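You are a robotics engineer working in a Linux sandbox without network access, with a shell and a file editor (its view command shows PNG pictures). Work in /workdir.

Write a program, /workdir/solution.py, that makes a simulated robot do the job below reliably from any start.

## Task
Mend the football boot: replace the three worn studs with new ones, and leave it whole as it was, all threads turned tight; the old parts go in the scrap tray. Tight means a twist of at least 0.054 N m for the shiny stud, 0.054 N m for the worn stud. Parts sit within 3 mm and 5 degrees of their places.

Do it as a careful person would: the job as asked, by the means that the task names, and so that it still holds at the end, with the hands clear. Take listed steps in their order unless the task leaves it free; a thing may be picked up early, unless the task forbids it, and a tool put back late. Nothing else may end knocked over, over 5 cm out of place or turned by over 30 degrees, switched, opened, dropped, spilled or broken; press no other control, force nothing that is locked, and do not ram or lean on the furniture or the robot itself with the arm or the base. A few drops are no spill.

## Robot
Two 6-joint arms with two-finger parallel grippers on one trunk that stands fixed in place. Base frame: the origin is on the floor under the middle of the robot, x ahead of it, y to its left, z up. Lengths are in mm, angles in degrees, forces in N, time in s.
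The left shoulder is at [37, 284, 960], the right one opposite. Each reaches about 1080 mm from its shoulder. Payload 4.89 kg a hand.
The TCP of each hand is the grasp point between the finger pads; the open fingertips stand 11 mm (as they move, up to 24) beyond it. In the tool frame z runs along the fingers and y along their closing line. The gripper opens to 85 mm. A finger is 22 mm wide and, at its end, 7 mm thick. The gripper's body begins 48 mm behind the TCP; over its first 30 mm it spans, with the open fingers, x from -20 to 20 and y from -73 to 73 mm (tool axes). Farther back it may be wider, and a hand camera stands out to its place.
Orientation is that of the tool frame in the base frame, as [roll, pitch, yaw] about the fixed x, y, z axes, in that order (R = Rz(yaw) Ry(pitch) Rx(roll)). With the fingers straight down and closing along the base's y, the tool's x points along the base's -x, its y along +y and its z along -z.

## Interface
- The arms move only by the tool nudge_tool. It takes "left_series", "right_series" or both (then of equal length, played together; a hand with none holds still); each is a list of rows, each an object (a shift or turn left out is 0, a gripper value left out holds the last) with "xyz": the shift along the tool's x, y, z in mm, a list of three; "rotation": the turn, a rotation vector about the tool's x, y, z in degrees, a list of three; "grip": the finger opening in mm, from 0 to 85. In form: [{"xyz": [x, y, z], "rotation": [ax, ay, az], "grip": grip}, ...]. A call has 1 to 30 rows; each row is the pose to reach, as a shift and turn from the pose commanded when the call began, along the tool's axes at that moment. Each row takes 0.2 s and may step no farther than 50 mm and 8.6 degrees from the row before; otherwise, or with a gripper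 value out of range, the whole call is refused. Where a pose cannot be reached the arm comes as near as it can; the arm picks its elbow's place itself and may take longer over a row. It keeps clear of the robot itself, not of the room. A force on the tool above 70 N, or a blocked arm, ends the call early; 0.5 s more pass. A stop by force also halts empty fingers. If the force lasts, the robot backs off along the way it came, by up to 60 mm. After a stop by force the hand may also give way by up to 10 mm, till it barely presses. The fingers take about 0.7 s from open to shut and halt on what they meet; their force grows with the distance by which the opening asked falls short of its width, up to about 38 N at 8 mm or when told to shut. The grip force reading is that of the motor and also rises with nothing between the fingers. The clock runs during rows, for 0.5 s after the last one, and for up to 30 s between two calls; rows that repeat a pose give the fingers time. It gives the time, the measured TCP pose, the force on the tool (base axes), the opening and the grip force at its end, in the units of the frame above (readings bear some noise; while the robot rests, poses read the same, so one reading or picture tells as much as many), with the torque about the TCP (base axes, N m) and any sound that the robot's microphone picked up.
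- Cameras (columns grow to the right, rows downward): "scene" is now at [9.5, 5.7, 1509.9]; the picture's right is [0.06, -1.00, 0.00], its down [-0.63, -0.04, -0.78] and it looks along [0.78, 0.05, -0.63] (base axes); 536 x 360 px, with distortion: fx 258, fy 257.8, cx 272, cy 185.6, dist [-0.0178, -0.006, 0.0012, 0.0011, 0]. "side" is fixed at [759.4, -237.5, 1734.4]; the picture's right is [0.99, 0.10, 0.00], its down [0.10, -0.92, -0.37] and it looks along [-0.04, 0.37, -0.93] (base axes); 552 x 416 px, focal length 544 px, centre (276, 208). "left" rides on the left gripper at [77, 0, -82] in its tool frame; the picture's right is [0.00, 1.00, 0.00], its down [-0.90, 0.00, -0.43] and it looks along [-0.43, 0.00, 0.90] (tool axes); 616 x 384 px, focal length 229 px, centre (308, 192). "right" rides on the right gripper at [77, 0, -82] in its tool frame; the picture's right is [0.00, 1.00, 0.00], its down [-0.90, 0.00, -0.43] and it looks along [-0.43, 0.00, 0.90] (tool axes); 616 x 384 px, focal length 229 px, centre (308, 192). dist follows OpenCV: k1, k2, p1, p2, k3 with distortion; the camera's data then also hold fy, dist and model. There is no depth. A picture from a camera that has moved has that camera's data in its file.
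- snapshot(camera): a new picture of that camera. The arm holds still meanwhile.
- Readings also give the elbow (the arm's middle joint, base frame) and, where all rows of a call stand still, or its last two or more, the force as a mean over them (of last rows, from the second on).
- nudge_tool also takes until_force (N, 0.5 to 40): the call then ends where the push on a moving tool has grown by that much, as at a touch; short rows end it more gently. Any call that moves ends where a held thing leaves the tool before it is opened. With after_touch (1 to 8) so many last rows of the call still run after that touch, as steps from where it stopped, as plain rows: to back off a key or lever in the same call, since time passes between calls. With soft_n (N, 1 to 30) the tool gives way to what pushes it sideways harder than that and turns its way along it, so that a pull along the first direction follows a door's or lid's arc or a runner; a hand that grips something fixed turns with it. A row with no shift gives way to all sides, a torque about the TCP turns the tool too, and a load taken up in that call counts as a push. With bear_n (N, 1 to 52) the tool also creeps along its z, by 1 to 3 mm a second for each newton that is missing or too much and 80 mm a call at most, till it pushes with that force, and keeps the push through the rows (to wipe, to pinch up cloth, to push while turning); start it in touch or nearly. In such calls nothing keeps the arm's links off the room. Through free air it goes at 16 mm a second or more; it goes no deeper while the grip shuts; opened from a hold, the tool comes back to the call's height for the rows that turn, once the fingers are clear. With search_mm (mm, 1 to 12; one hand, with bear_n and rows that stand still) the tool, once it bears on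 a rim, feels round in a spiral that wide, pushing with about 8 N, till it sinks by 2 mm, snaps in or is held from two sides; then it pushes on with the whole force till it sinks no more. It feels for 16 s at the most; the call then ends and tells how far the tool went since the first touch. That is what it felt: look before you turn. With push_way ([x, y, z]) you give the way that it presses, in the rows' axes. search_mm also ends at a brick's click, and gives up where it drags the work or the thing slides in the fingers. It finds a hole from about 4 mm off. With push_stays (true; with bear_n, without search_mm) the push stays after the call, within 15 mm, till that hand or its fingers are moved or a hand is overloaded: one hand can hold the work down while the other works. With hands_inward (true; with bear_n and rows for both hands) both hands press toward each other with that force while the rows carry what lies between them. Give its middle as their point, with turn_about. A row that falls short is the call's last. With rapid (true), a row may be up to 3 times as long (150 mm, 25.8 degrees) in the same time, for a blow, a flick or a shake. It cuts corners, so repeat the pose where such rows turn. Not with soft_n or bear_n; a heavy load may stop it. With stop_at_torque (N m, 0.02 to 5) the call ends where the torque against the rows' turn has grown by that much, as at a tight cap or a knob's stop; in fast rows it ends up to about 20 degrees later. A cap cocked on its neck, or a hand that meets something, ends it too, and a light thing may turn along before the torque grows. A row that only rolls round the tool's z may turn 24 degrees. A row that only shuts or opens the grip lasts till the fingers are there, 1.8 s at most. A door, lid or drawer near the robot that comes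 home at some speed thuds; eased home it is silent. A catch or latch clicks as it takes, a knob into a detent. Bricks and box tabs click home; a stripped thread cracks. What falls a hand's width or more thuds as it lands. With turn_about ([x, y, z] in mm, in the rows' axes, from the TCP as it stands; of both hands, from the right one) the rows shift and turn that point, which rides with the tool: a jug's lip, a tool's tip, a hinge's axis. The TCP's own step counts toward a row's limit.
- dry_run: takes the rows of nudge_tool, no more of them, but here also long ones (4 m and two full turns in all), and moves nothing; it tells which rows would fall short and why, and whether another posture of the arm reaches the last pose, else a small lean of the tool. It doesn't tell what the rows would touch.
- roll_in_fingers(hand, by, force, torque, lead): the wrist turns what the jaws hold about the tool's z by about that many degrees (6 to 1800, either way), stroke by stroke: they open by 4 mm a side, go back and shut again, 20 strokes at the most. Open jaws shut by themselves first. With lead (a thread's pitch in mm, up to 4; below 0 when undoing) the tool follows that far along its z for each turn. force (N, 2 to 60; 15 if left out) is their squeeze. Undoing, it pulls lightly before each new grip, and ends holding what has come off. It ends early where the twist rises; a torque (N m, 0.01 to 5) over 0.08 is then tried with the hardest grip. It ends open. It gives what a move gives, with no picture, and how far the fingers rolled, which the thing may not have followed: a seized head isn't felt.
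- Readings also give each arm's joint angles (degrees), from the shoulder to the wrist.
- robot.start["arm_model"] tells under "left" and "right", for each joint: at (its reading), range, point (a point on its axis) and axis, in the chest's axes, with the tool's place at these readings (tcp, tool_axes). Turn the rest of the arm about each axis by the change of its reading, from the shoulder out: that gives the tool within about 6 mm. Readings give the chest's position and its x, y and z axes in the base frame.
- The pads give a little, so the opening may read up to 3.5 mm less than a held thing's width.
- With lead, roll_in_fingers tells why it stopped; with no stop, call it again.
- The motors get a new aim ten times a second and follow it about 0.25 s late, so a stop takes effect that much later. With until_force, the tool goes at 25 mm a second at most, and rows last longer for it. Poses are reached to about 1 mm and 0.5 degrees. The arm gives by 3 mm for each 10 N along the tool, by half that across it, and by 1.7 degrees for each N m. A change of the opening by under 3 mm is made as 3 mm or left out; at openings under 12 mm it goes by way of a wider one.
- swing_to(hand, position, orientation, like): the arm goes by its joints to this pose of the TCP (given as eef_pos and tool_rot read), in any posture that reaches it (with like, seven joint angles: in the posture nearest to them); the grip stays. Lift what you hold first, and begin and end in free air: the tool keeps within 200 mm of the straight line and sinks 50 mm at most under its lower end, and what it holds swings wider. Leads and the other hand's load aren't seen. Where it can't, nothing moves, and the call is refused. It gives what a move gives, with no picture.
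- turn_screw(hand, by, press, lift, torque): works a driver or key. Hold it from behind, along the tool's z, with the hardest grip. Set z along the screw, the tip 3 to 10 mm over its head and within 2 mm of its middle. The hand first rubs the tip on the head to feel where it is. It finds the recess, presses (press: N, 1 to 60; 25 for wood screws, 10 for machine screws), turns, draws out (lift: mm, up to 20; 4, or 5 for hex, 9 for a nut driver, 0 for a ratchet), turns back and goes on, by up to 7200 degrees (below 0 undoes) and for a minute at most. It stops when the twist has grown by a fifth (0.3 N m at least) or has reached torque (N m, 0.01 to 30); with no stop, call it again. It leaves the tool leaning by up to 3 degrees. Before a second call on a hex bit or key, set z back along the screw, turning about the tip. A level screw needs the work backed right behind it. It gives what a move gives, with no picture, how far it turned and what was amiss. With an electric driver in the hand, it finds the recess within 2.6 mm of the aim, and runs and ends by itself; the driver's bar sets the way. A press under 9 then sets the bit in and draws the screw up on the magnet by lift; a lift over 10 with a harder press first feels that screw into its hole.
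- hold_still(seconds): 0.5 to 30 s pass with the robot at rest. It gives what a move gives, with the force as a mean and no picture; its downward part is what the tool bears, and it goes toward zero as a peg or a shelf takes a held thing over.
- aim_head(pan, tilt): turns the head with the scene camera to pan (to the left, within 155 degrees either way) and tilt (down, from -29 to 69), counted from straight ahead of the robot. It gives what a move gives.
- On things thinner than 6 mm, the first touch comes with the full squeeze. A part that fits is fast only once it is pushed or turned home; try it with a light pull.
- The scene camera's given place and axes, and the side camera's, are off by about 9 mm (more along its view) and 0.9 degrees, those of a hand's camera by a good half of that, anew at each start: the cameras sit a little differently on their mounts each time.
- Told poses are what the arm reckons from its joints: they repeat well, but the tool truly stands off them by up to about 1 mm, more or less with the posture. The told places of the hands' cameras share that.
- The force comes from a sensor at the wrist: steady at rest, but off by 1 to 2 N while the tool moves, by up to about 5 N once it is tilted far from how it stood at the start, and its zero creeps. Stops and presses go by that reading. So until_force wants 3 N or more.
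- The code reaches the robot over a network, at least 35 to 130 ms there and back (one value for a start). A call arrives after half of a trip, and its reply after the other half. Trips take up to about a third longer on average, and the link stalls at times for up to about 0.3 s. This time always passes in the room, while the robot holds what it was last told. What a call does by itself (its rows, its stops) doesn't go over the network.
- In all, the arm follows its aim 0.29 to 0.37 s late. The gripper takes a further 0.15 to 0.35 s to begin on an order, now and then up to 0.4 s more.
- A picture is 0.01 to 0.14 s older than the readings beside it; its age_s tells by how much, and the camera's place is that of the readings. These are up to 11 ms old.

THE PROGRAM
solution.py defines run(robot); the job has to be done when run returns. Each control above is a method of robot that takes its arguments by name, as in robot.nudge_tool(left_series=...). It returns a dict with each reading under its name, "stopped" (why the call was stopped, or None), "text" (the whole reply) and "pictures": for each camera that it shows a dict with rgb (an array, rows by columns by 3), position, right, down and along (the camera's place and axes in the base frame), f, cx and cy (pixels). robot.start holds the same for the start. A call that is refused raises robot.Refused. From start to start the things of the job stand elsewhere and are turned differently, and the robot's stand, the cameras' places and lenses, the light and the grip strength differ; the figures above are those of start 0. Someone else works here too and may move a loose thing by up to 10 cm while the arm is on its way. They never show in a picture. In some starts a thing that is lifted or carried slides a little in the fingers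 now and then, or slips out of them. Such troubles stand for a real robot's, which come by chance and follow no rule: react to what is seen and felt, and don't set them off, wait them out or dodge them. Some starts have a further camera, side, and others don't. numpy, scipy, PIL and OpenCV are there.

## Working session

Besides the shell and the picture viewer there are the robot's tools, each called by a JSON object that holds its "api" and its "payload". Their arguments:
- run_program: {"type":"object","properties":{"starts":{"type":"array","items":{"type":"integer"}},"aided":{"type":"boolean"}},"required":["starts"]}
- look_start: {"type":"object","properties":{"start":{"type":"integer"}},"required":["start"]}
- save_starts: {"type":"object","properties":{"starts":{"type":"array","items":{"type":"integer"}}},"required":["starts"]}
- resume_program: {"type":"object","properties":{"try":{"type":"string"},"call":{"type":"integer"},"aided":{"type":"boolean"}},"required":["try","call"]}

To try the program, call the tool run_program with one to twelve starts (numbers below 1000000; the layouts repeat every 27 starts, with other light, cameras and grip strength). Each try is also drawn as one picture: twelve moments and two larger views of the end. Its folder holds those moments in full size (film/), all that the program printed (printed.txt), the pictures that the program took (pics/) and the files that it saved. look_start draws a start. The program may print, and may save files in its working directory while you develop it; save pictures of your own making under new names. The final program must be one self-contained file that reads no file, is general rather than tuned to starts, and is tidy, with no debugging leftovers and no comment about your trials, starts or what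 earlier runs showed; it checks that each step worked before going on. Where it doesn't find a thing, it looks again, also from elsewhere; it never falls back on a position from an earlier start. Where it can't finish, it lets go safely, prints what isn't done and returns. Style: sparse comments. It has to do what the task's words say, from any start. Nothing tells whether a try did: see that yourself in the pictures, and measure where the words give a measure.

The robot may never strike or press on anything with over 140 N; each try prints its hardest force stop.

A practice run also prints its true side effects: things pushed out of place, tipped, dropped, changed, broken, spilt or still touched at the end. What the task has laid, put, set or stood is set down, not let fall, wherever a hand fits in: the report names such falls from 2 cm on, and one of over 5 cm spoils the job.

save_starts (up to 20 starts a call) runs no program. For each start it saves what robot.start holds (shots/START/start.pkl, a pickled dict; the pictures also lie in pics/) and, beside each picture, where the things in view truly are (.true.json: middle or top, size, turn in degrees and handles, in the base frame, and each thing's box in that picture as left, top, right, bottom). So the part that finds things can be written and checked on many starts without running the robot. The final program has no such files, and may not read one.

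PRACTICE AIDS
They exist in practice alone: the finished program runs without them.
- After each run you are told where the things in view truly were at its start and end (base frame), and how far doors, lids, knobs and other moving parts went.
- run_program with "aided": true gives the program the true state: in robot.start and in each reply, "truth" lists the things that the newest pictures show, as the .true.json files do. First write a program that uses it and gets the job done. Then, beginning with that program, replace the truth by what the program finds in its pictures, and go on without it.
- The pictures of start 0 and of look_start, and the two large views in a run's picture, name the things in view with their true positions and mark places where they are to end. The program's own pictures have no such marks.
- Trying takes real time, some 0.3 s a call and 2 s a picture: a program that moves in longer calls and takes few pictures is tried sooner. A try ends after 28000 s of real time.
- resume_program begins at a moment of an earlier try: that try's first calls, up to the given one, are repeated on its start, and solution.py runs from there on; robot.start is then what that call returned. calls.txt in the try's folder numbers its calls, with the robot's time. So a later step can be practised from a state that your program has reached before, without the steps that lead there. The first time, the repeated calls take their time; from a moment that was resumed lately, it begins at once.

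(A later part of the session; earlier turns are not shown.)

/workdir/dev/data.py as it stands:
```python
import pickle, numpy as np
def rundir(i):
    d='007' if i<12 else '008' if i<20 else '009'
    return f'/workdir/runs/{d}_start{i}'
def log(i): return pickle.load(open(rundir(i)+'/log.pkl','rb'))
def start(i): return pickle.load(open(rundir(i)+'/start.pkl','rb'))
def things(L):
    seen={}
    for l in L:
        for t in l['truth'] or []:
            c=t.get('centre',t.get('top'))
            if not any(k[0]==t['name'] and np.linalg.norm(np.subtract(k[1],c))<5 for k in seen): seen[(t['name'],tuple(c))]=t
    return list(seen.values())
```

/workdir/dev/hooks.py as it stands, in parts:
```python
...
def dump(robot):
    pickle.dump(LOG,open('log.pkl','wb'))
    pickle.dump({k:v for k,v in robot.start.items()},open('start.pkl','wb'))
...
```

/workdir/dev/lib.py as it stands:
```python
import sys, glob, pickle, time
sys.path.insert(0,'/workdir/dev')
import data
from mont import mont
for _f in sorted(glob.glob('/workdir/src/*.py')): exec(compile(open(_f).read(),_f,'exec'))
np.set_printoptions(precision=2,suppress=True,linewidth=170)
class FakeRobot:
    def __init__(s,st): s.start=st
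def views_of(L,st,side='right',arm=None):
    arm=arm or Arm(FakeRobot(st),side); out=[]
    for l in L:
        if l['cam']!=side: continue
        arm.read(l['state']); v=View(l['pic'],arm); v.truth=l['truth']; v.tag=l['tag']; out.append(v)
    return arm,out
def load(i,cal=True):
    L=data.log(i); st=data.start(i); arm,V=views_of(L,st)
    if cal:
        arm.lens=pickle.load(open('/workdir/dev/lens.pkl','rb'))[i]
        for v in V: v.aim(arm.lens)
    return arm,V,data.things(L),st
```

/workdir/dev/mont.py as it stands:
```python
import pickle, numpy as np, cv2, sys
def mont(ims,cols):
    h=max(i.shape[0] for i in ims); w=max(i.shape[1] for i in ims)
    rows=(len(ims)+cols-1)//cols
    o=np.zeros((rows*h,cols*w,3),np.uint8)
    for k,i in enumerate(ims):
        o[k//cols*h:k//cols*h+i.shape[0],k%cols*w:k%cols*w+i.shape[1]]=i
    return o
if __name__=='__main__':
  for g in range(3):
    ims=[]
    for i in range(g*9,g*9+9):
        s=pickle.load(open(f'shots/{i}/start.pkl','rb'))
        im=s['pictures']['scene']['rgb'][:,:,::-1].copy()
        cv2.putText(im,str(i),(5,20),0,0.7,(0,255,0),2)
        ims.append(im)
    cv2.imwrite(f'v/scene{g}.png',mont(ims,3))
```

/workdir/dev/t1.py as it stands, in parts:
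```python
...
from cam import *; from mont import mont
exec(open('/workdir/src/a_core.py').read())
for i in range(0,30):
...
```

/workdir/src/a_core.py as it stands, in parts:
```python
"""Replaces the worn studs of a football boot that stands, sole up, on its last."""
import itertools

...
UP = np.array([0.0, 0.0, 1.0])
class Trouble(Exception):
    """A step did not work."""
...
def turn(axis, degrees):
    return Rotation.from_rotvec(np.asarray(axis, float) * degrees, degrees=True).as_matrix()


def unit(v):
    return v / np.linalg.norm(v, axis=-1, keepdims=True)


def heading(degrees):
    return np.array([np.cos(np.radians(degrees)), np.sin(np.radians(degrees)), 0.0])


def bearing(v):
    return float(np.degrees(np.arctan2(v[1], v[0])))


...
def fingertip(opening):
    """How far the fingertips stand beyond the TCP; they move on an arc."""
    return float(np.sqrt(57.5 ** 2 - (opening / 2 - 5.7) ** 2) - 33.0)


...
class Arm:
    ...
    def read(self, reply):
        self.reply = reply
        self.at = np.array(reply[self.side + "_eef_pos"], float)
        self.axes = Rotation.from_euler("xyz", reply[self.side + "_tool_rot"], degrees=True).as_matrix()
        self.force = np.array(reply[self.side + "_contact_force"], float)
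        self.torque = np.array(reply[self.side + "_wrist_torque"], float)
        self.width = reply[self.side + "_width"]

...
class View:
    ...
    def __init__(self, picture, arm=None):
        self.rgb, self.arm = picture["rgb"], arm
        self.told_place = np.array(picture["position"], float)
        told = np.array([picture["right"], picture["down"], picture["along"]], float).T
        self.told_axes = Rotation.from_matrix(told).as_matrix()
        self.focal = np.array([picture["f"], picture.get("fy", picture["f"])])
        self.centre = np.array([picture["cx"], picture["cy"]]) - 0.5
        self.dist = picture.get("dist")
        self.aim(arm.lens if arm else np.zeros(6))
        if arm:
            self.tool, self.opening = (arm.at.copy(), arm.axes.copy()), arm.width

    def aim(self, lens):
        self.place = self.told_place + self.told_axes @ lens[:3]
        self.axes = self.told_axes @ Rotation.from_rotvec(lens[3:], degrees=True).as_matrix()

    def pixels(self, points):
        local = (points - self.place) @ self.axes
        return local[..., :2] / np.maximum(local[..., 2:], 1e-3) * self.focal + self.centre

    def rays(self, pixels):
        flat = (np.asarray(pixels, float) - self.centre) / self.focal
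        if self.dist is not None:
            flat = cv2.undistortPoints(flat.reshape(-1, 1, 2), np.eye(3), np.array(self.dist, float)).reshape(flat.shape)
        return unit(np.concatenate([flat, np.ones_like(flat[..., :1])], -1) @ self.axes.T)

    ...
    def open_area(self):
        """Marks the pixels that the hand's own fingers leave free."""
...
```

View /workdir/v/m.png

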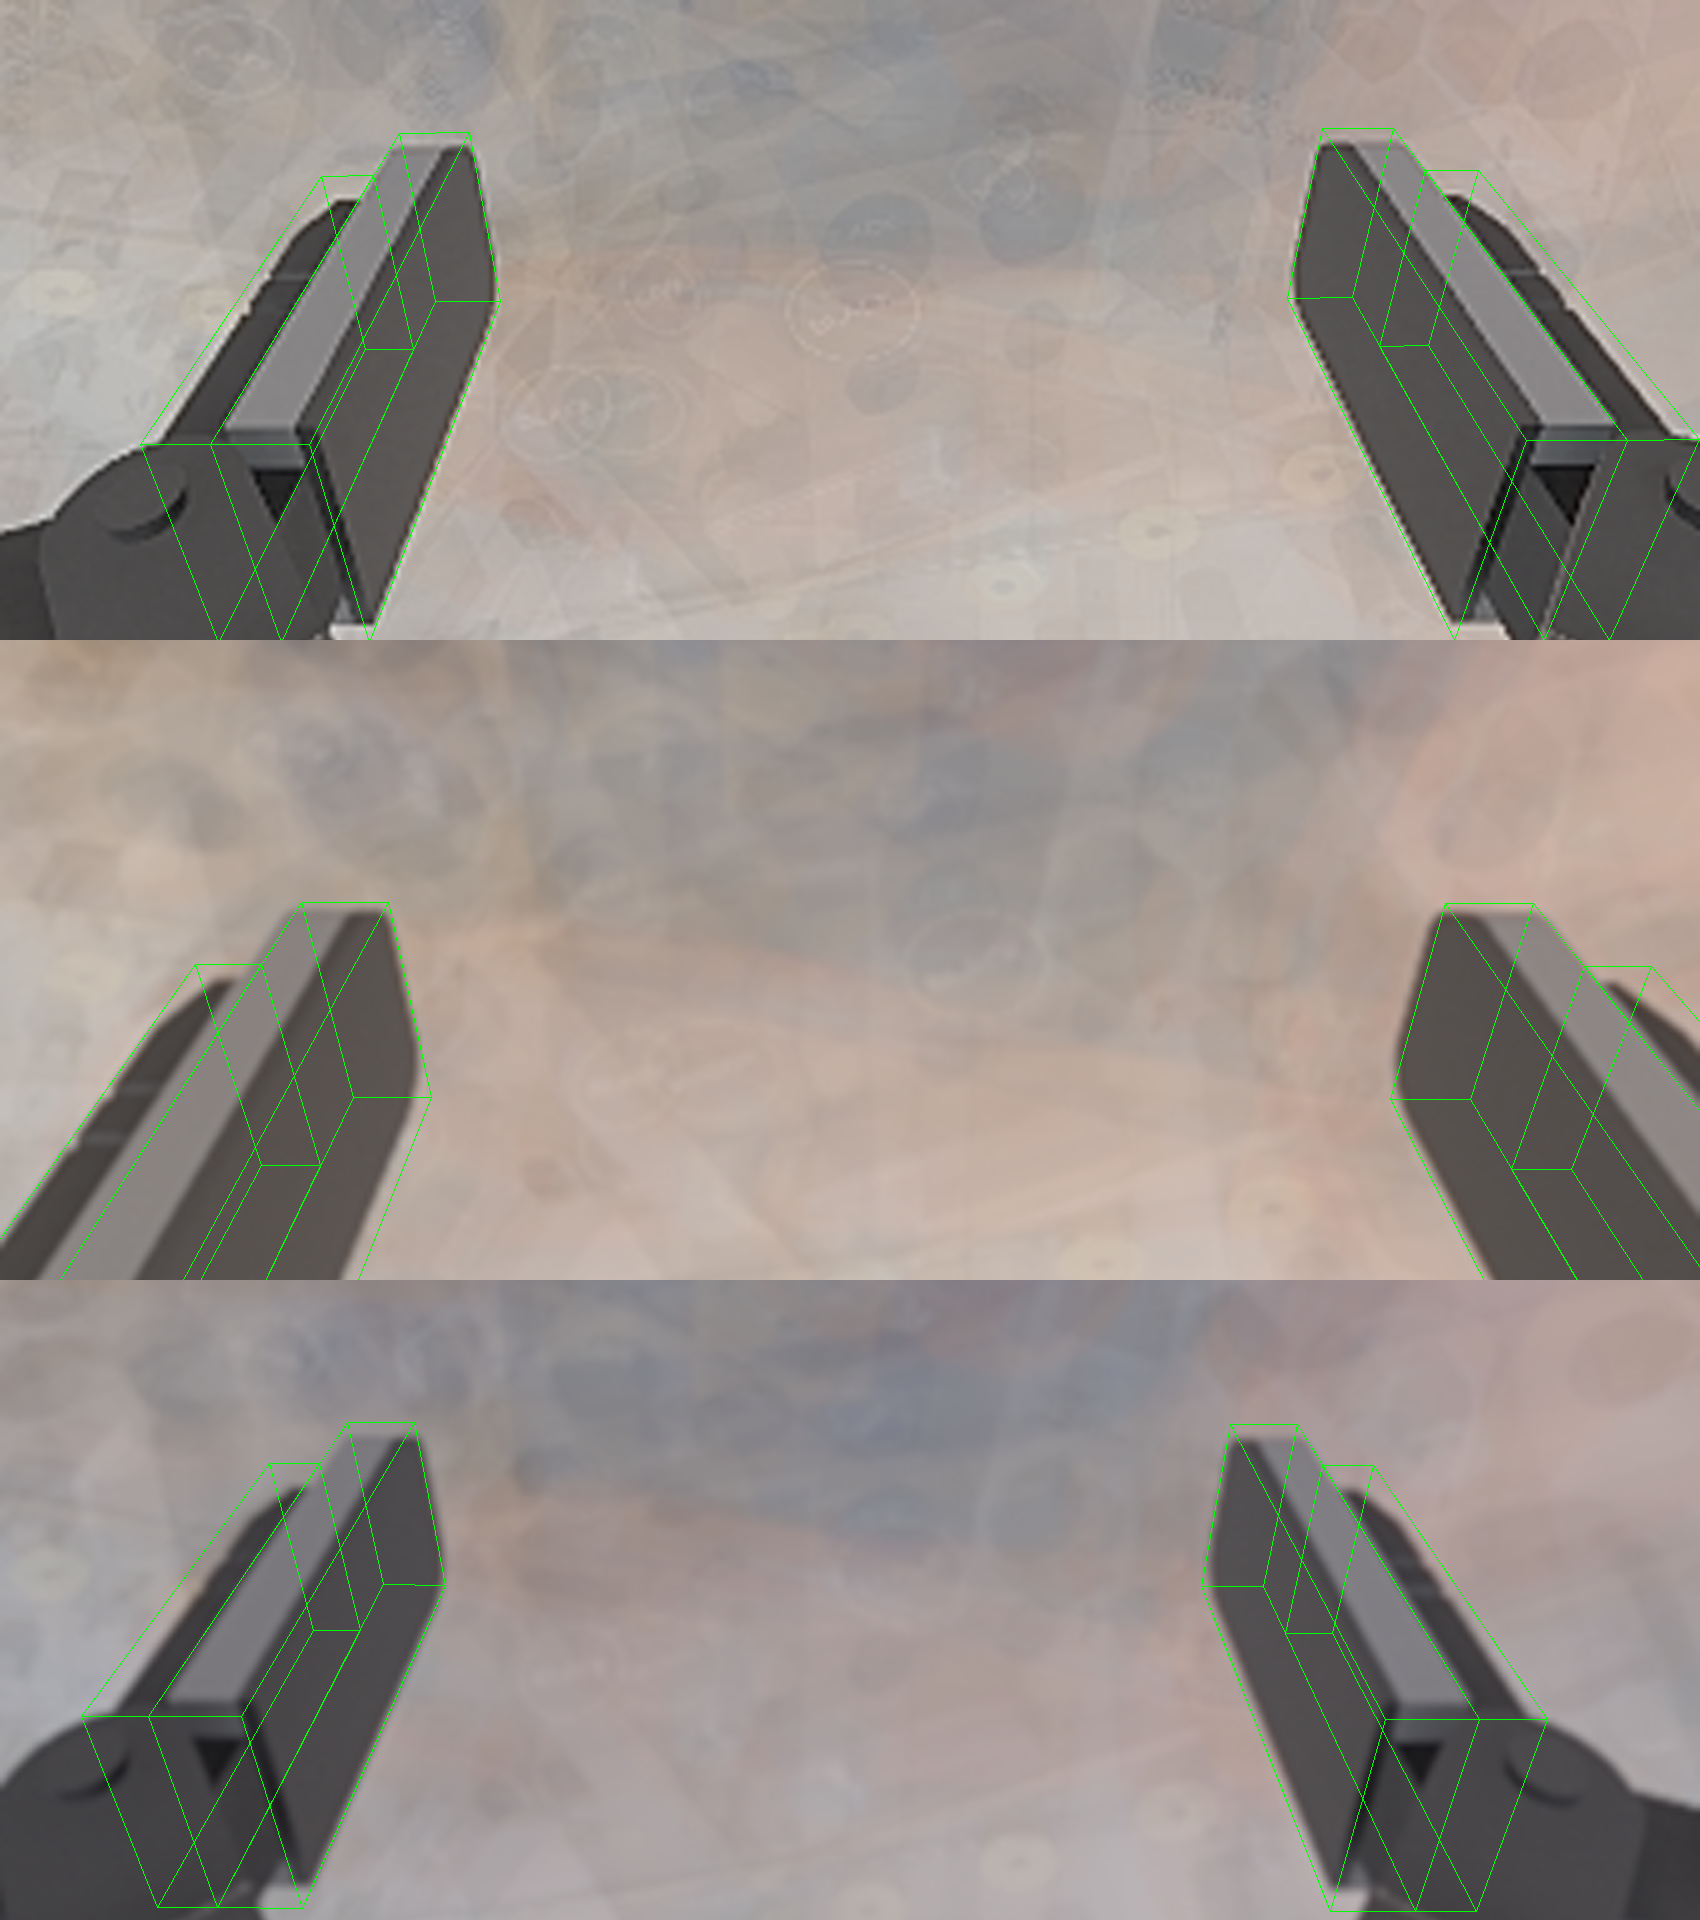

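```bash
cd /workdir; python - <<'E'
s=open('src/a_core.py').read()
s=s.replace('''        self.dist = picture.get("dist")
''','''        self.dist = picture.get("dist")
        self.maps = {}
''')
s+='''
    def edges(self, blur):
        """Per pixel, the strength of the colour edge as a vector at twice the edge normal's angle."""
        if 0 not in self.maps:
            shade = cv2.GaussianBlur(np.sqrt(self.rgb.astype(np.float32) / 255), (0, 0), 0.5)
            dx, dy = (cv2.Scharr(shade, -1, a, 1 - a) / 32 for a in (1, 0))
            xx, yy, xy = (dx * dx).sum(2), (dy * dy).sum(2), (dx * dy).sum(2)
            nearby = cv2.GaussianBlur(xx + yy, (0, 0), 1.3) + 0.02 ** 2
            self.maps[0] = np.dstack([xx - yy, 2 * xy]) / nearby[..., None]
        if blur not in self.maps:
            self.maps[blur] = cv2.GaussianBlur(self.maps[0], (0, 0), blur)
        return self.maps[blur]
'''
open('src/a_core.py','w').write(s)
E
cat > src/b_fit.py <<'E'


# ---------------------------------------------------------------- fitting shapes to pictures

class Shape:
    """Short pieces of a thing's edges: place, direction times length, and the normals of the two faces that meet."""

    def __init__(self, pieces, hider=None):
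        self.pieces, self.hider = pieces, hider
        self.place, self.run, self.left, self.right = (np.array([p[k] for p in pieces], np.float32) for k in range(4))
        self.smooth = np.array([p[4] for p in pieces])

    def match(self, views, places, axes, blur=0):
        """How well the edges show in the views, for each of the poses."""
        places, axes = places.astype(np.float32), axes.astype(np.float32)
        found = total = 0.0
        for view in views:
            turned = (view.axes.T @ axes).astype(np.float32)
            at = self.place @ turned.transpose(0, 2, 1) + ((places - view.place) @ view.axes).astype(np.float32)[:, None]
            run = self.run @ turned.transpose(0, 2, 1)
            eye = np.einsum("nij,ni->nj", axes, view.place - places).astype(np.float32)
            a, b = (eye @ face.T > np.sum(face * self.place, 1) for face in (self.left, self.right))
            shown = np.where(self.smooth, a ^ b, a | b)
            if self.hider:
                shown &= ~self.hider(self.place, eye)
            depth = np.maximum(at[..., 2], 1.0)
            x, y = at[..., 0] / depth, at[..., 1] / depth
            dx, dy = run[..., 0] - x * run[..., 2], run[..., 1] - y * run[..., 2]
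            length = np.hypot(dx, dy) + 1e-6
            focal, centre = view.focal.astype(np.float32), view.centre.astype(np.float32)
            edge = cv2.remap(view.edges(blur), x * focal[0] + centre[0], y * focal[1] + centre[1], cv2.INTER_LINEAR)
            weight = shown * length / depth
            found = found + np.sum(weight * (edge[..., 0] * (dy * dy - dx * dx) - edge[..., 1] * 2 * dx * dy) / length ** 2, 1)
            total = total + weight.sum(1)
        return found / np.maximum(total, 1e-6)

    def fit(self, views, place, axes, spread, blurs=(1.5, 1.0, 0.6, 0, 0, 0), count=160, settle=None):
        """Climbs from a pose; spread holds the steps in x, y, z (mm) and about them (degrees)."""
        dice, spread = np.random.default_rng(0), np.array(spread, float)
        for blur in blurs:
            steps = dice.normal(size=(count, 6)) * spread
            steps[0] = 0
            places, turned = place + steps[:, :3], Rotation.from_rotvec(steps[:, 3:], degrees=True).as_matrix() @ axes
            scores = self.match(views, settle(places, turned) if settle else places, turned, blur)
            best = steps[np.argsort(-scores)[:count // 16]]
            step = (best.mean(0) + best[0]) / 2
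            place, axes = place + step[:3], turn(step[3:], 1) @ axes
            spread = np.clip(best.std(0) * 1.2, spread * 0.5, spread)
        if settle:
            place = settle(place[None], axes[None])[0]
        return place, axes, float(self.match(views, place[None], axes[None])[0])


def segment(a, b, left, right, count, smooth=False):
    a, b = np.array(a, float), np.array(b, float)
    return [(a + (b - a) * (k + 0.5) / count, (b - a) / count, left, right, smooth) for k in range(count)]


def prism(low, high, count, smooth=False, rims=(True, True)):
    """The edges of a body between two outlines whose corners run anticlockwise."""
    low, high = np.array(low, float), np.array(high, float)
    faces = unit(np.cross(np.roll(low, -1, 0) - low, high - low))
    pieces = []
    for k in range(len(low)):
        pieces += segment(low[k], high[k], faces[k - 1], faces[k], count[0], smooth)
        for ring, end, drawn in zip((low, high), (-UP, UP), rims):
            if drawn:
                pieces += segment(ring[k], ring[(k + 1) % len(ring)], faces[k], end, count[1])
    return pieces


def ring(radius, z, corners, first=0.0):
    return [radius * heading(first + 360 * k / corners) + z * UP for k in range(corners)]
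E
cat > src/c_calib.py <<'E'


# ---------------------------------------------------------------- calibration

def features(view):
    grey = cv2.createCLAHE(2.0, (6, 4)).apply(cv2.cvtColor(view.rgb, cv2.COLOR_RGB2GRAY))
    spots, marks = cv2.SIFT_create(contrastThreshold=0.02, enable_precise_upscale=True).detectAndCompute(
        grey, view.open_area().astype(np.uint8))
    if len(spots) < 20:
        raise Trouble("a picture shows too little")
    return np.array([s.pt for s in spots]), np.sqrt(marks / marks.sum(1, keepdims=True))


def crossing(places, rays):
    """For pairs of rays: where they come nearest, the angle of the miss, the distance, the sine between them."""
    gap = places[1] - places[0]
    normal = np.cross(rays[0], rays[1])
    sine = np.maximum(np.linalg.norm(normal, axis=-1), 1e-6)
    far = [np.sum(np.cross(gap, rays[1 - k]) * normal, -1) / sine ** 2 for k in (0, 1)]
    miss = np.sum(gap * normal, -1) / sine / np.hypot(far[0], far[1])
    return places[0] + rays[0] * far[0][..., None], miss, np.minimum(*far), sine


PADDIM = [11.0, 0.0, 0.0, 6.5]
def pad_shape(opening):
    """The edges of the finger pads that the hand's camera sees."""
    w, dt, dh, th = PADDIM
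    tip, pieces, seen = fingertip(opening) + dt, [], np.array([1.0, 0.0, 0.0])
    for side in (-1, 1):
        inner, outer = side * (opening / 2 + dh), side * (opening / 2 + dh + th)
        pieces += segment((-8, inner, tip), (8, inner, tip), seen, seen, 8)
        pieces += segment((-w, inner, tip - 3), (-w, inner, tip - 35), seen, seen, 12)
        pieces += segment((w - 0.6, inner + side, tip - 0.6), (w - 0.6, outer - side, tip - 0.6), seen, seen, 6)
        pieces += segment((w, outer, tip - 4), (w, outer, tip - 35), seen, seen, 10)
    return Shape(pieces)


def calibrate(arm, views):
    """Finds how the hand's camera sits: its turn from spots that the views share, its place from the fingers."""
    found, pairs = [features(v) for v in views], []
    for i, j in itertools.combinations(range(len(views)), 2):
        alike = found[i][1] @ found[j][1].T
        best = alike.argmax(1)
        apart = np.sqrt(np.maximum(2 - 2 * np.sort(alike, 1)[:, -2:], 1e-9))
        good = np.flatnonzero((apart[:, 1] < 0.85 * apart[:, 0]) & (alike.argmax(0)[best] == np.arange(len(best))))
        pairs.append((views[i], views[j], found[i][0][good], found[j][0][best[good]]))

    def meet(lens):
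        for v in views:
            v.aim(lens)
        parts = [crossing((a.place, b.place), (a.rays(pa), b.rays(pb))) for a, b, pa, pb in pairs if len(pa)]
        return [np.concatenate(column) for column in zip(*parts)]

    blend = copy.copy(views[0])
    blend.rgb, blend.maps = np.mean([v.rgb for v in views], 0), {}
    pads, (tcp, axes) = pad_shape(blend.opening), blend.tool
    lens, focal = np.zeros(6), blend.focal[0]
    shifts = np.array(list(itertools.product(range(-15, 16, 2), range(-15, 16, 2), range(-27, 28, 3)))) @ blend.told_axes.T
    blend.aim(lens)
    first = shifts[pads.match([blend], tcp - shifts, np.tile(axes, (len(shifts), 1, 1)), 2.0).argmax()]
    lens[:3] = blend.told_axes.T @ first
    for gate in (10.0, 3.0, 1.2, None):
        blend.aim(lens)
        seen, _, score = pads.fit([blend], tcp, axes, [1.2, 1.2, 1.2, 0, 0, 0])
        lens[:3] += blend.told_axes.T @ (tcp - seen)
        spots, miss, far, sine = meet(lens)
        if gate:
            keep = (np.abs(miss) * focal < gate) & (far > 80) & (far < 900) & (sine > 0.1)
            if keep.sum() < 40:
                raise Trouble("the %s camera's pictures do not agree" % arm.side)
            lens[3:] = least_squares(lambda x: meet(np.r_[lens[:3], x])[1][keep] * focal, lens[3:],
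                                     loss="cauchy", f_scale=gate / 3).x
    arm.lens, arm.calibrated, arm.padscore = lens, True, score
    arm.blend = blend
    return spots[keep & (sine > 0.25)]
E
rm src/b_calib.py; sed -i 's/^import itertools/import copy\nimport itertools/' src/a_core.py
cp dev/lens.pkl dev/lens_ba.pkl
cat > dev/t_cal.py <<'E'
from lib import *
ba=pickle.load(open('/workdir/dev/lens_ba.pkl','rb'))
out={}; D=[]
for i in range(27):
    arm,V,T,st=load(i,False)
    t=time.time()
    s=calibrate(arm,[v for v in V if v.tag=='cal']); l1=arm.lens.copy(); t1=time.time()-t; s1=arm.padscore
    s3=calibrate(arm,V); l3=arm.lens.copy()
    out[i]=l3; D.append(l3-ba[i])
    z=s3[:,2]; h,e=np.histogram(z,np.arange(730,750,0.5))
    print(i,len(s),len(s3),l3,l1-l3,l3-ba[i],'%.1f %.2f %.2f'%(t1,s1,arm.padscore))
print(np.mean(D,0),np.std(D,0))
pickle.dump(out,open('/workdir/dev/lens.pkl','wb'))
E
cd dev; python t_cal.py
```

```text
0 84 692 [-5.01  2.68 -2.11 -0.53 -0.26  0.25] [ 0.16 -0.05  0.05 -0.01 -0.03  0.1 ] [-0.28  0.94 -0.23  0.1   0.08 -0.06] 0.8 1.90 1.91
1 179 1045 [-2.91 -2.79  3.47 -0.29  0.6   0.13] [ 0.54 -0.13  0.03 -0.07 -0.18  0.19] [ 0.32 -0.1   0.9   0.03 -0.07  0.  ] 0.9 1.74 1.75
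2 132 708 [ 0.67 -3.27  6.51  0.3   0.02  0.18] [ 0.21  0.18 -0.48 -0.02 -0.08  0.06] [-0.7   0.49  0.73  0.09  0.13 -0.05] 0.6 1.86 1.85
3 146 916 [ 2.42 -7.06  1.84  0.05 -0.3  -0.21] [ 0.39 -0.18  0.18 -0.05 -0.11  0.15] [ 0.3   1.26 -0.57  0.12 -0.01 -0.06] 0.6 1.78 1.80
4 129 762 [1.2  0.28 2.12 0.61 0.24 0.15] [ 0.15 -0.14  0.08 -0.07 -0.06  0.07] [-0.34  0.47 -0.14  0.04  0.06 -0.03] 0.5 1.94 1.94
5 84 641 [ 5.28  4.87  6.67  0.34  0.57 -0.21] [ 0.06  0.06 -0.06  0.02 -0.01  0.03] [-0.45  0.67 -1.32  0.02  0.05 -0.03] 0.6 1.94 1.93
6 117 743 [-0.33 -1.59  9.49  0.12  0.39 -0.  ] [ 0.16  0.04 -0.12 -0.04 -0.09  0.02] [-0.86 -0.3   0.34 -0.02  0.12 -0.03] 0.7 1.90 1.88
7 136 896 [ 1.28  1.69 -4.11  0.39  0.61 -0.16] [-0.   -0.01 -0.13 -0.06 -0.01 -0.01] [-0.26 -0.24  0.86  0.01  0.02  0.  ] 0.7 1.81 1.81
8 192 1025 [-5.86  4.4   7.14  0.25 -0.05  0.26] [ 0.03 -0.06  0.03 -0.02 -0.02  0.01] [-1.11  0.98 -0.26  0.1   0.19 -0.09] 1.0 1.54 1.54
9 187 1154 [-4.72 -2.27 20.37  0.19 -0.4  -0.04] [ 0.8  -0.08 -0.08 -0.07 -0.25  0.34] [ 0.33  2.    0.22  0.23  0.02 -0.1 ] 0.8 1.61 1.62
10 133 972 [-4.13 -0.16  4.69 -0.29  0.16  0.05] [ 0.31 -0.02 -0.18 -0.06 -0.1   0.12] [ 0.45  0.57  2.15  0.16 -0.05 -0.02] 1.2 1.65 1.65
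11 130 775 [ 3.46  6.11  1.94 -0.29  0.3  -0.34] [ 0.23  0.05 -0.    0.01 -0.08  0.1 ] [-0.48 -0.15 -0.03 -0.02  0.06 -0.  ] 0.6 1.96 1.97
12 152 1010 [-1.73 -3.73 12.82 -0.09  0.   -0.12] [ 0.74 -0.12  0.12 -0.04 -0.23  0.3 ] [-0.15  0.42  1.61  0.12  0.04 -0.02] 0.7 1.73 1.77
13 216 1210 [ 1.01  1.39 -7.81 -0.04 -0.01 -0.2 ] [ 0.85 -0.26  0.35 -0.07 -0.26  0.36] [-0.64  1.03 -0.13  0.11  0.12 -0.07] 0.9 1.51 1.51
14 228 1324 [-0.92 -2.75  4.25  0.53  0.3  -0.27] [ 0.24 -0.04  0.05 -0.   -0.09  0.08] [-1.1   0.48  0.72  0.09  0.15 -0.06] 1.1 1.57 1.58
15 100 706 [-0.75 -1.15  6.44 -0.28  0.17  0.01] [ 0.07 -0.04  0.01 -0.03 -0.02  0.03] [-0.43  1.33  0.45  0.17  0.09 -0.08] 0.8 1.97 1.98
16 151 988 [-2.83 -0.16  3.43  0.57  0.17 -0.78] [-0.05  0.08 -0.    0.03 -0.01 -0.09] [-1.39  0.03  1.28  0.05  0.2  -0.06] 0.8 1.77 1.77
17 121 773 [-2.68 -3.65 -2.9   0.36 -0.22  0.57] [ 0.36 -0.09 -0.05 -0.09 -0.08  0.2 ] [ 0.98  0.18  0.22  0.03 -0.13  0.02] 0.6 1.89 1.88
18 111 699 [-3.99  0.01 -2.84  0.35 -0.21  0.09] [-0.32  0.09 -0.16 -0.01  0.09 -0.12] [-0.72  0.15 -0.29  0.    0.11 -0.02] 0.7 1.93 1.94
19 208 1169 [-1.76  3.19  5.72 -0.22  0.17 -0.17] [ 0.21 -0.05 -0.   -0.01 -0.06  0.11] [-0.   -0.19  0.39 -0.   -0.01  0.  ] 0.7 1.44 1.43
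20 171 955 [ 0.28  3.04 -2.37  0.12  0.37 -0.15] [-0.01 -0.03  0.07  0.   -0.   -0.01] [-0.26 -0.05  0.55  0.02  0.02  0.01] 0.7 1.72 1.72
21 226 1294 [0.62 2.36 1.87 0.44 0.11 0.26] [ 0.14 -0.06  0.05 -0.04 -0.04  0.07] [ 0.08  0.25 -0.36  0.01 -0.02 -0.01] 0.9 1.64 1.64
22 162 1022 [-4.93 -1.14  4.74 -0.18  0.14 -0.14] [ 0.06 -0.11  0.05 -0.06 -0.02  0.02] [ 0.54  0.98  1.18  0.17 -0.06 -0.03] 1.0 1.56 1.56
23 150 1003 [ 0.29  2.9   9.07 -0.11  0.27  0.24] [ 0.35 -0.16  0.11 -0.06 -0.12  0.14] [-0.24  0.63  0.33  0.09  0.04 -0.05] 0.7 1.70 1.71
24 97 732 [-2.23  0.33  7.06 -0.19  0.13  0.51] [ 0.15 -0.1   0.02 -0.06 -0.08  0.01] [-0.07  0.15  1.42  0.08  0.02 -0.  ] 0.7 1.80 1.80
25 219 1220 [-1.92 -0.81  3.98  0.34 -0.22 -0.11] [ 0.12 -0.05  0.01 -0.03 -0.04  0.07] [-0.29  1.02  1.09  0.17  0.07 -0.06] 0.8 1.55 1.54
26 154 872 [ 0.27 -0.31  4.85  0.22 -0.2   0.11] [-0.17 -0.02  0.   -0.03  0.05 -0.08] [-0.34 -0.11  0.44  0.01  0.05 -0.  ] 0.6 1.77 1.76
[-0.26  0.48  0.43  0.07  0.05 -0.03] [0.53 0.56 0.74 0.07 0.08 0.03]
```

```bash
cd /workdir/dev; cat > t_pad.py <<'E'
from lib import *
import lib
from scipy.optimize import minimize
B=[]
for i in range(0,27,2):
    arm,V,T,st=load(i)
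    b=copy.copy(V[0]); b.rgb,b.maps=np.mean([v.rgb for v in V],0),{}; B.append(b)
def f(d):
    lib.PADDIM[:]=d
    out=[];sh=[]
    for b in B:
        p,R,s=pad_shape(b.opening).fit([b],*b.tool,[.5,.5,.5,0,0,0],blurs=(0.6,0,0,0,0)); out.append(s); sh.append(b.tool[1].T@(p-b.tool[0]))
    return np.mean(out),np.mean(sh,0)
for k,vals in enumerate([(10.5,11,11.5),(-.5,0,.5),(-.6,-.3,0,.3,.6),(6,6.5,7,7.5)]):
    for x in vals:
        d=[11,0,0,6.5]; d[k]=x; print(d,f(d))
lib.PADDIM[:]=[11,0,0,6.5]
ims=[]
for b in B[:2]:
    z=10; sh=pad_shape(b.opening); px=b.pixels(b.tool[0]+sh.place@b.tool[1].T)
    x0,y0=int(px[:,0].min())-10,int(px[:,1].min())-10
    im=cv2.resize((255*(b.rgb/255)**0.6).astype(np.uint8)[y0:y0+115,x0:x0+80,::-1],None,fx=z,fy=z,interpolation=cv2.INTER_CUBIC)
    for q in (px-[x0,y0]+0.5)*z: cv2.circle(im,tuple(q.astype(int)),2,(0,255,0),-1)
    ims.append(im)
cv2.imwrite('/workdir/v/m.png',mont(ims,2))
E
python t_pad.py
```

```text
[10.5, 0, 0, 6.5] (np.float64(1.4244041868618555), array([ 0.24,  0.  , -0.01]))
[11, 0, 0, 6.5] (np.float64(1.7644625220979964), array([-0.  ,  0.  , -0.02]))
[11.5, 0, 0, 6.5] (np.float64(1.3222240805625916), array([-0.34, -0.01,  0.05]))
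[11, -0.5, 0, 6.5] (np.float64(1.7624557103429521), array([0.  , 0.  , 0.45]))
[11, 0, 0, 6.5] (np.float64(1.7644625220979964), array([-0.  ,  0.  , -0.02]))
[11, 0.5, 0, 6.5] (np.float64(1.765164588178907), array([-0.  ,  0.  , -0.43]))
[11, 0, -0.6, 6.5] (np.float64(1.6186693140438624), array([ 0.88, -0.02, -0.97]))
[11, 0, -0.3, 6.5] (np.float64(1.7230008414813451), array([ 0.45, -0.01, -0.63]))
[11, 0, 0, 6.5] (np.float64(1.7644625220979964), array([-0.  ,  0.  , -0.02]))
[11, 0, 0.3, 6.5] (np.float64(1.7586110489709037), array([-0.46,  0.01,  0.59]))
[11, 0, 0.6, 6.5] (np.float64(1.7036152567182268), array([-0.92,  0.02,  1.16]))
[11, 0, 0, 6] (np.float64(1.6239093371800013), array([ 0.47, -0.01,  0.19]))
[11, 0, 0, 6.5] (np.float64(1.7644625220979964), array([-0.  ,  0.  , -0.02]))
[11, 0, 0, 7] (np.float64(1.5625001362391882), array([-0.54,  0.01, -0.11]))
[11, 0, 0, 7.5] (np.float64(1.2651675513812475), array([-1.24,  0.02, -0.08]))
```

View /workdir/v/m.png

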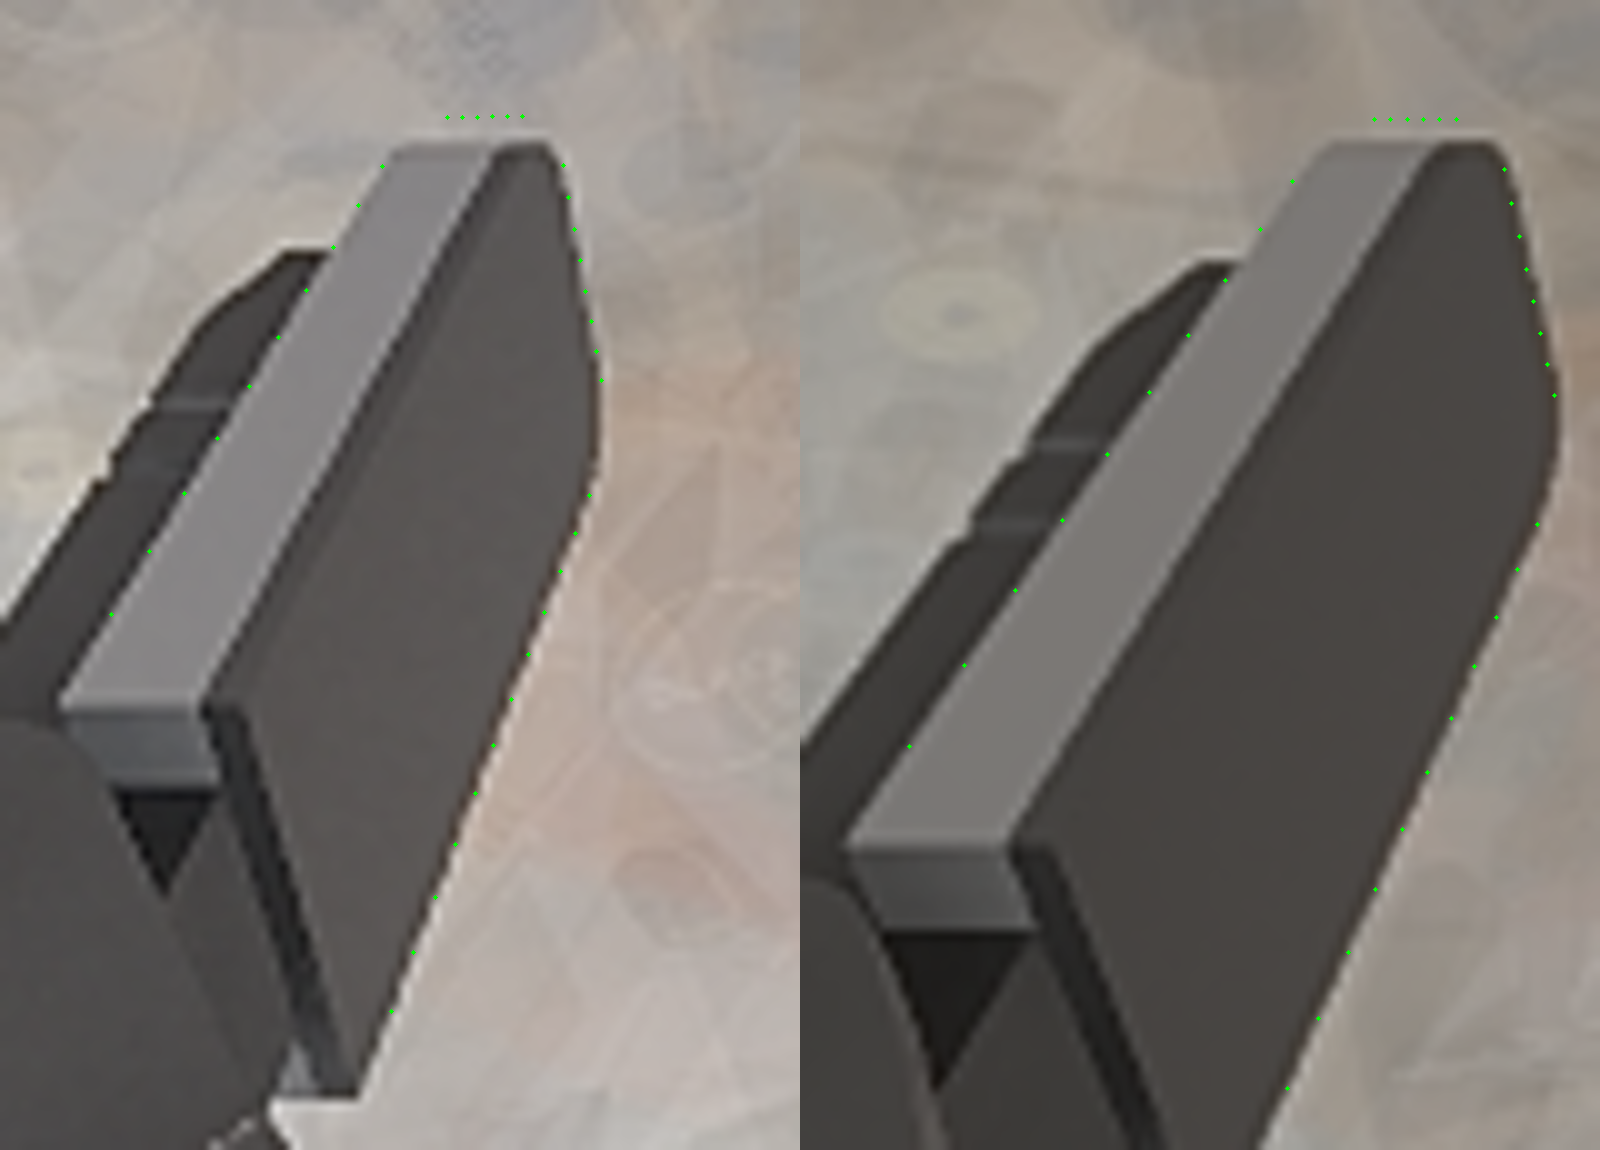

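```bash
cd /workdir; python - <<'E'
s=open('src/c_calib.py').read()
s=s.replace("PADDIM = [11.0, 0.0, 0.0, 6.5]","PADDIM = [11.0, 1.5, 0.0, 6.5, 37.5]")
s=s.replace("w, dt, dh, th = PADDIM","w, c, dh, th, ln = PADDIM").replace("fingertip(opening) + dt","fingertip(opening)")
s=s.replace("""segment((w - 0.6, inner + side, tip - 0.6), (w - 0.6, outer - side, tip - 0.6), seen, seen, 6)""","""segment((w - c, inner + side, tip - c), (w - c, outer - side, tip - c), seen, seen, 6)
        pieces += segment((w, inner + side, tip - ln), (w, outer - side, tip - ln), seen, seen, 6)""")
s=s.replace("(-8, inner, tip), (8, inner, tip)","(-7, inner, tip), (7, inner, tip)").replace("tip - 3)","tip - 5)").replace("tip - 4)","tip - 5)")
open('src/c_calib.py','w').write(s)
s=open('dev/t_pad.py').read()
s=s[:s.index('for k,vals')]+'''
for k,vals in enumerate([(10.8,11,11.2),(1.1,1.3,1.5,1.7),(-.3,0,.15,.3),(6.3,6.5,6.7),(36.5,37,37.25,37.5,38)]):
    for x in vals:
        d=[11,1.5,0,6.5,37.5]; d[k]=x; print(d,f(d))
'''
open('dev/t_pad.py','w').write(s)
E
cd dev; python t_pad.py
```

```text
[10.8, 1.5, 0, 6.5, 37.5] (np.float64(1.7881247571536474), array([0.09, 0.01, 0.2 ]))
[11, 1.5, 0, 6.5, 37.5] (np.float64(1.8394280076026917), array([0.01, 0.01, 0.09]))
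[11.2, 1.5, 0, 6.5, 37.5] (np.float64(1.7458022832870483), array([-0.08,  0.  ,  0.02]))
[11, 1.1, 0, 6.5, 37.5] (np.float64(1.7881334168570382), array([0.  , 0.  , 0.01]))
[11, 1.3, 0, 6.5, 37.5] (np.float64(1.82162230355399), array([0.  , 0.01, 0.02]))
[11, 1.5, 0, 6.5, 37.5] (np.float64(1.8394280076026917), array([0.01, 0.01, 0.09]))
[11, 1.7, 0, 6.5, 37.5] (np.float64(1.8251863632883345), array([0.02, 0.01, 0.15]))
[11, 1.5, -0.3, 6.5, 37.5] (np.float64(1.7866955144064767), array([ 0.47, -0.01, -0.4 ]))
[11, 1.5, 0, 6.5, 37.5] (np.float64(1.8394280076026917), array([0.01, 0.01, 0.09]))
[11, 1.5, 0.15, 6.5, 37.5] (np.float64(1.843519389629364), array([-0.22,  0.01,  0.36]))
[11, 1.5, 0.3, 6.5, 37.5] (np.float64(1.8295732055391585), array([-0.45,  0.03,  0.57]))
[11, 1.5, 0, 6.3, 37.5] (np.float64(1.820456326007843), array([0.17, 0.01, 0.01]))
[11, 1.5, 0, 6.5, 37.5] (np.float64(1.8394280076026917), array([0.01, 0.01, 0.09]))
[11, 1.5, 0, 6.7, 37.5] (np.float64(1.791422392640795), array([-0.16,  0.  ,  0.22]))
[11, 1.5, 0, 6.5, 36.5] (np.float64(1.7436837468828474), array([ 0.  ,  0.01, -0.28]))
[11, 1.5, 0, 6.5, 37] (np.float64(1.8175476619175501), array([-0.01,  0.  , -0.18]))
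[11, 1.5, 0, 6.5, 37.25] (np.float64(1.8434736388070243), array([ 0.01,  0.  , -0.07]))
[11, 1.5, 0, 6.5, 37.5] (np.float64(1.8394280076026917), array([0.01, 0.01, 0.09]))
[11, 1.5, 0, 6.5, 38] (np.float64(1.7747074791363306), array([0.02, 0.  , 0.35]))
```

```bash
cd /workdir; python - <<'E'
s=open('src/c_calib.py').read()
a=s.index('PADDIM = '); b=s.index('def calibrate')
s=s[:a]+'''def pad_shape(opening):
    """The edges of the finger pads that the hand's camera sees."""
    tip, pieces, seen = fingertip(opening), [], np.array([1.0, 0.0, 0.0])
    for side in (-1, 1):
        inner, outer = side * opening / 2, side * (opening / 2 + 6.5)
        pieces += segment((-7, inner, tip), (7, inner, tip), seen, seen, 8)
        pieces += segment((-11, inner, tip - 5), (-11, inner, tip - 35), seen, seen, 12)
        pieces += segment((11, outer, tip - 5), (11, outer, tip - 35), seen, seen, 10)
        for x, z in ((9.5, tip - 1.5), (11, tip - 37.5)):
            pieces += segment((x, inner + side, z), (x, outer - side, z), seen, seen, 6)
    return Shape(pieces)


'''+s[b:]
open('src/c_calib.py','w').write(s)
E
cd dev; python t_cal.py | tail -1; cat > t_dim.py <<'E'
from lib import *
from scipy.optimize import minimize
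def stud_shape(d):
    af,h,r0,r1,top,rt,lt=d
    R=af/2/np.cos(np.pi/6)
    pieces=prism(ring(R,0,6,30),ring(R,h,6,30),(3,3))+prism(ring(r0,h,16),ring(r1,top,16),(3,1),True)+prism(ring(rt,-lt,8),ring(rt,0,8),(2,1),True,(True,False))
    return Shape(pieces)
sets={'shiny stud':[], 'worn stud':[]}
for i in (0,3,7,10,15,24):
    arm,V,T,st=load(i)
    for t in T:
        if t['name'] in sets and t['centre'][2]>880:
            p=np.array([*t['centre'][:2],902.]); 
            vs=[v for v in V if np.all(np.abs(v.pixels(p)-[308,125])<[290,105]) and (p-v.place)@v.axes[:,2]>0]
            sets[t['name']].append([vs,p,np.eye(3),p.copy()])
import sys
for name,d0 in (('shiny stud',[16,9.5,7.25,5.75,19,2.3,4.8]),('worn stud',[16,9.5,7.25,6.5,13,2.3,4.8])):
    d=np.array(d0,float); S=sets[name]
    def sh(d):
        s=stud_shape(d); k=s.place[:,2]>-0.01
        return Shape([p for p,x in zip(s.pieces,k) if x])
    for it in range(3):
        s=sh(d)
        for e in S: e[1],e[2],sc=s.fit(e[0],e[1],e[2],[.7,.7,.7,0,0,3])
        def f(x):
            s=sh(np.r_[x,d[5:]]); return -np.mean([s.match(e[0],e[1][None],e[2][None])[0] for e in S])
        r=minimize(f,d[:5],method='Powell',options=dict(xtol=.05,ftol=1e-3,direc=np.eye(5)*.3)); d[:5]=r.x
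        E=np.array([e[1]-e[3] for e in S])
        print(name,d,r.fun,E.mean(0),E.std(0),np.std([bearing(e[2][:,0]) for e in S]))
E
python t_dim.py
```

```text
[-0.28  0.53  0.33  0.08  0.05 -0.04] [0.53 0.56 0.68 0.07 0.08 0.03]
shiny stud [16.18 10.03  8.71  5.94 18.65  2.3   4.8 ] -0.6727064 [ 0.16 -0.74 -0.54] [0.61 0.66 0.83] 2.0057293455011576
shiny stud [16.21 10.06  8.73  5.96 18.59  2.3   4.8 ] -0.6916396 [ 0.11 -0.71 -0.44] [0.66 0.65 0.67] 1.7929780725918982
shiny stud [16.21 10.07  8.72  5.98 18.57  2.3   4.8 ] -0.6920739 [ 0.13 -0.71 -0.43] [0.66 0.64 0.66] 1.8868973736562775
worn stud [15.92  9.55  2.02  7.06 12.04  2.3   4.8 ] -0.8682549 [ 0.3  -0.57  0.11] [0.56 0.59 0.55] 1.127496589540761
worn stud [15.87  9.53  2.78  7.05 11.91  2.3   4.8 ] -0.88101745 [ 0.16 -0.63  0.3 ] [0.61 0.61 0.59] 1.2408660482040734
worn stud [15.86  9.48  2.7   7.03 11.81  2.3   4.8 ] -0.88511485 [ 0.16 -0.63  0.4 ] [0.62 0.61 0.6 ] 0.8921932490600135
```

```bash
cd /workdir/dev; cat > t_crop2.py <<'E'
from lib import *
ims=[]
for i in (0,3,7,10):
    arm,V,T,st=load(i)
    for t in T:
        if 'stud' in t['name'] and t['centre'][2]>880:
            c=np.array(t['centre'])
            for v in V:
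                d=(c-v.place)@v.axes[:,2]; px=v.pixels(c)
                if 0<d<150 and np.all(np.abs(px-[308,125])<[280,100]):
                    r=18*229/d; M=np.array([[2*r/300,0,px[0]-r],[0,2*r/300,px[1]-r]])
                    im=cv2.warpAffine(v.rgb[:,:,::-1],M,(300,300),flags=cv2.INTER_CUBIC|cv2.WARP_INVERSE_MAP)
                    ims.append((255*(im/255)**.7).astype(np.uint8))
cv2.imwrite('/workdir/v/m.png',mont(ims[:24],6))
E
python t_crop2.py
```

```text
(no output)
```

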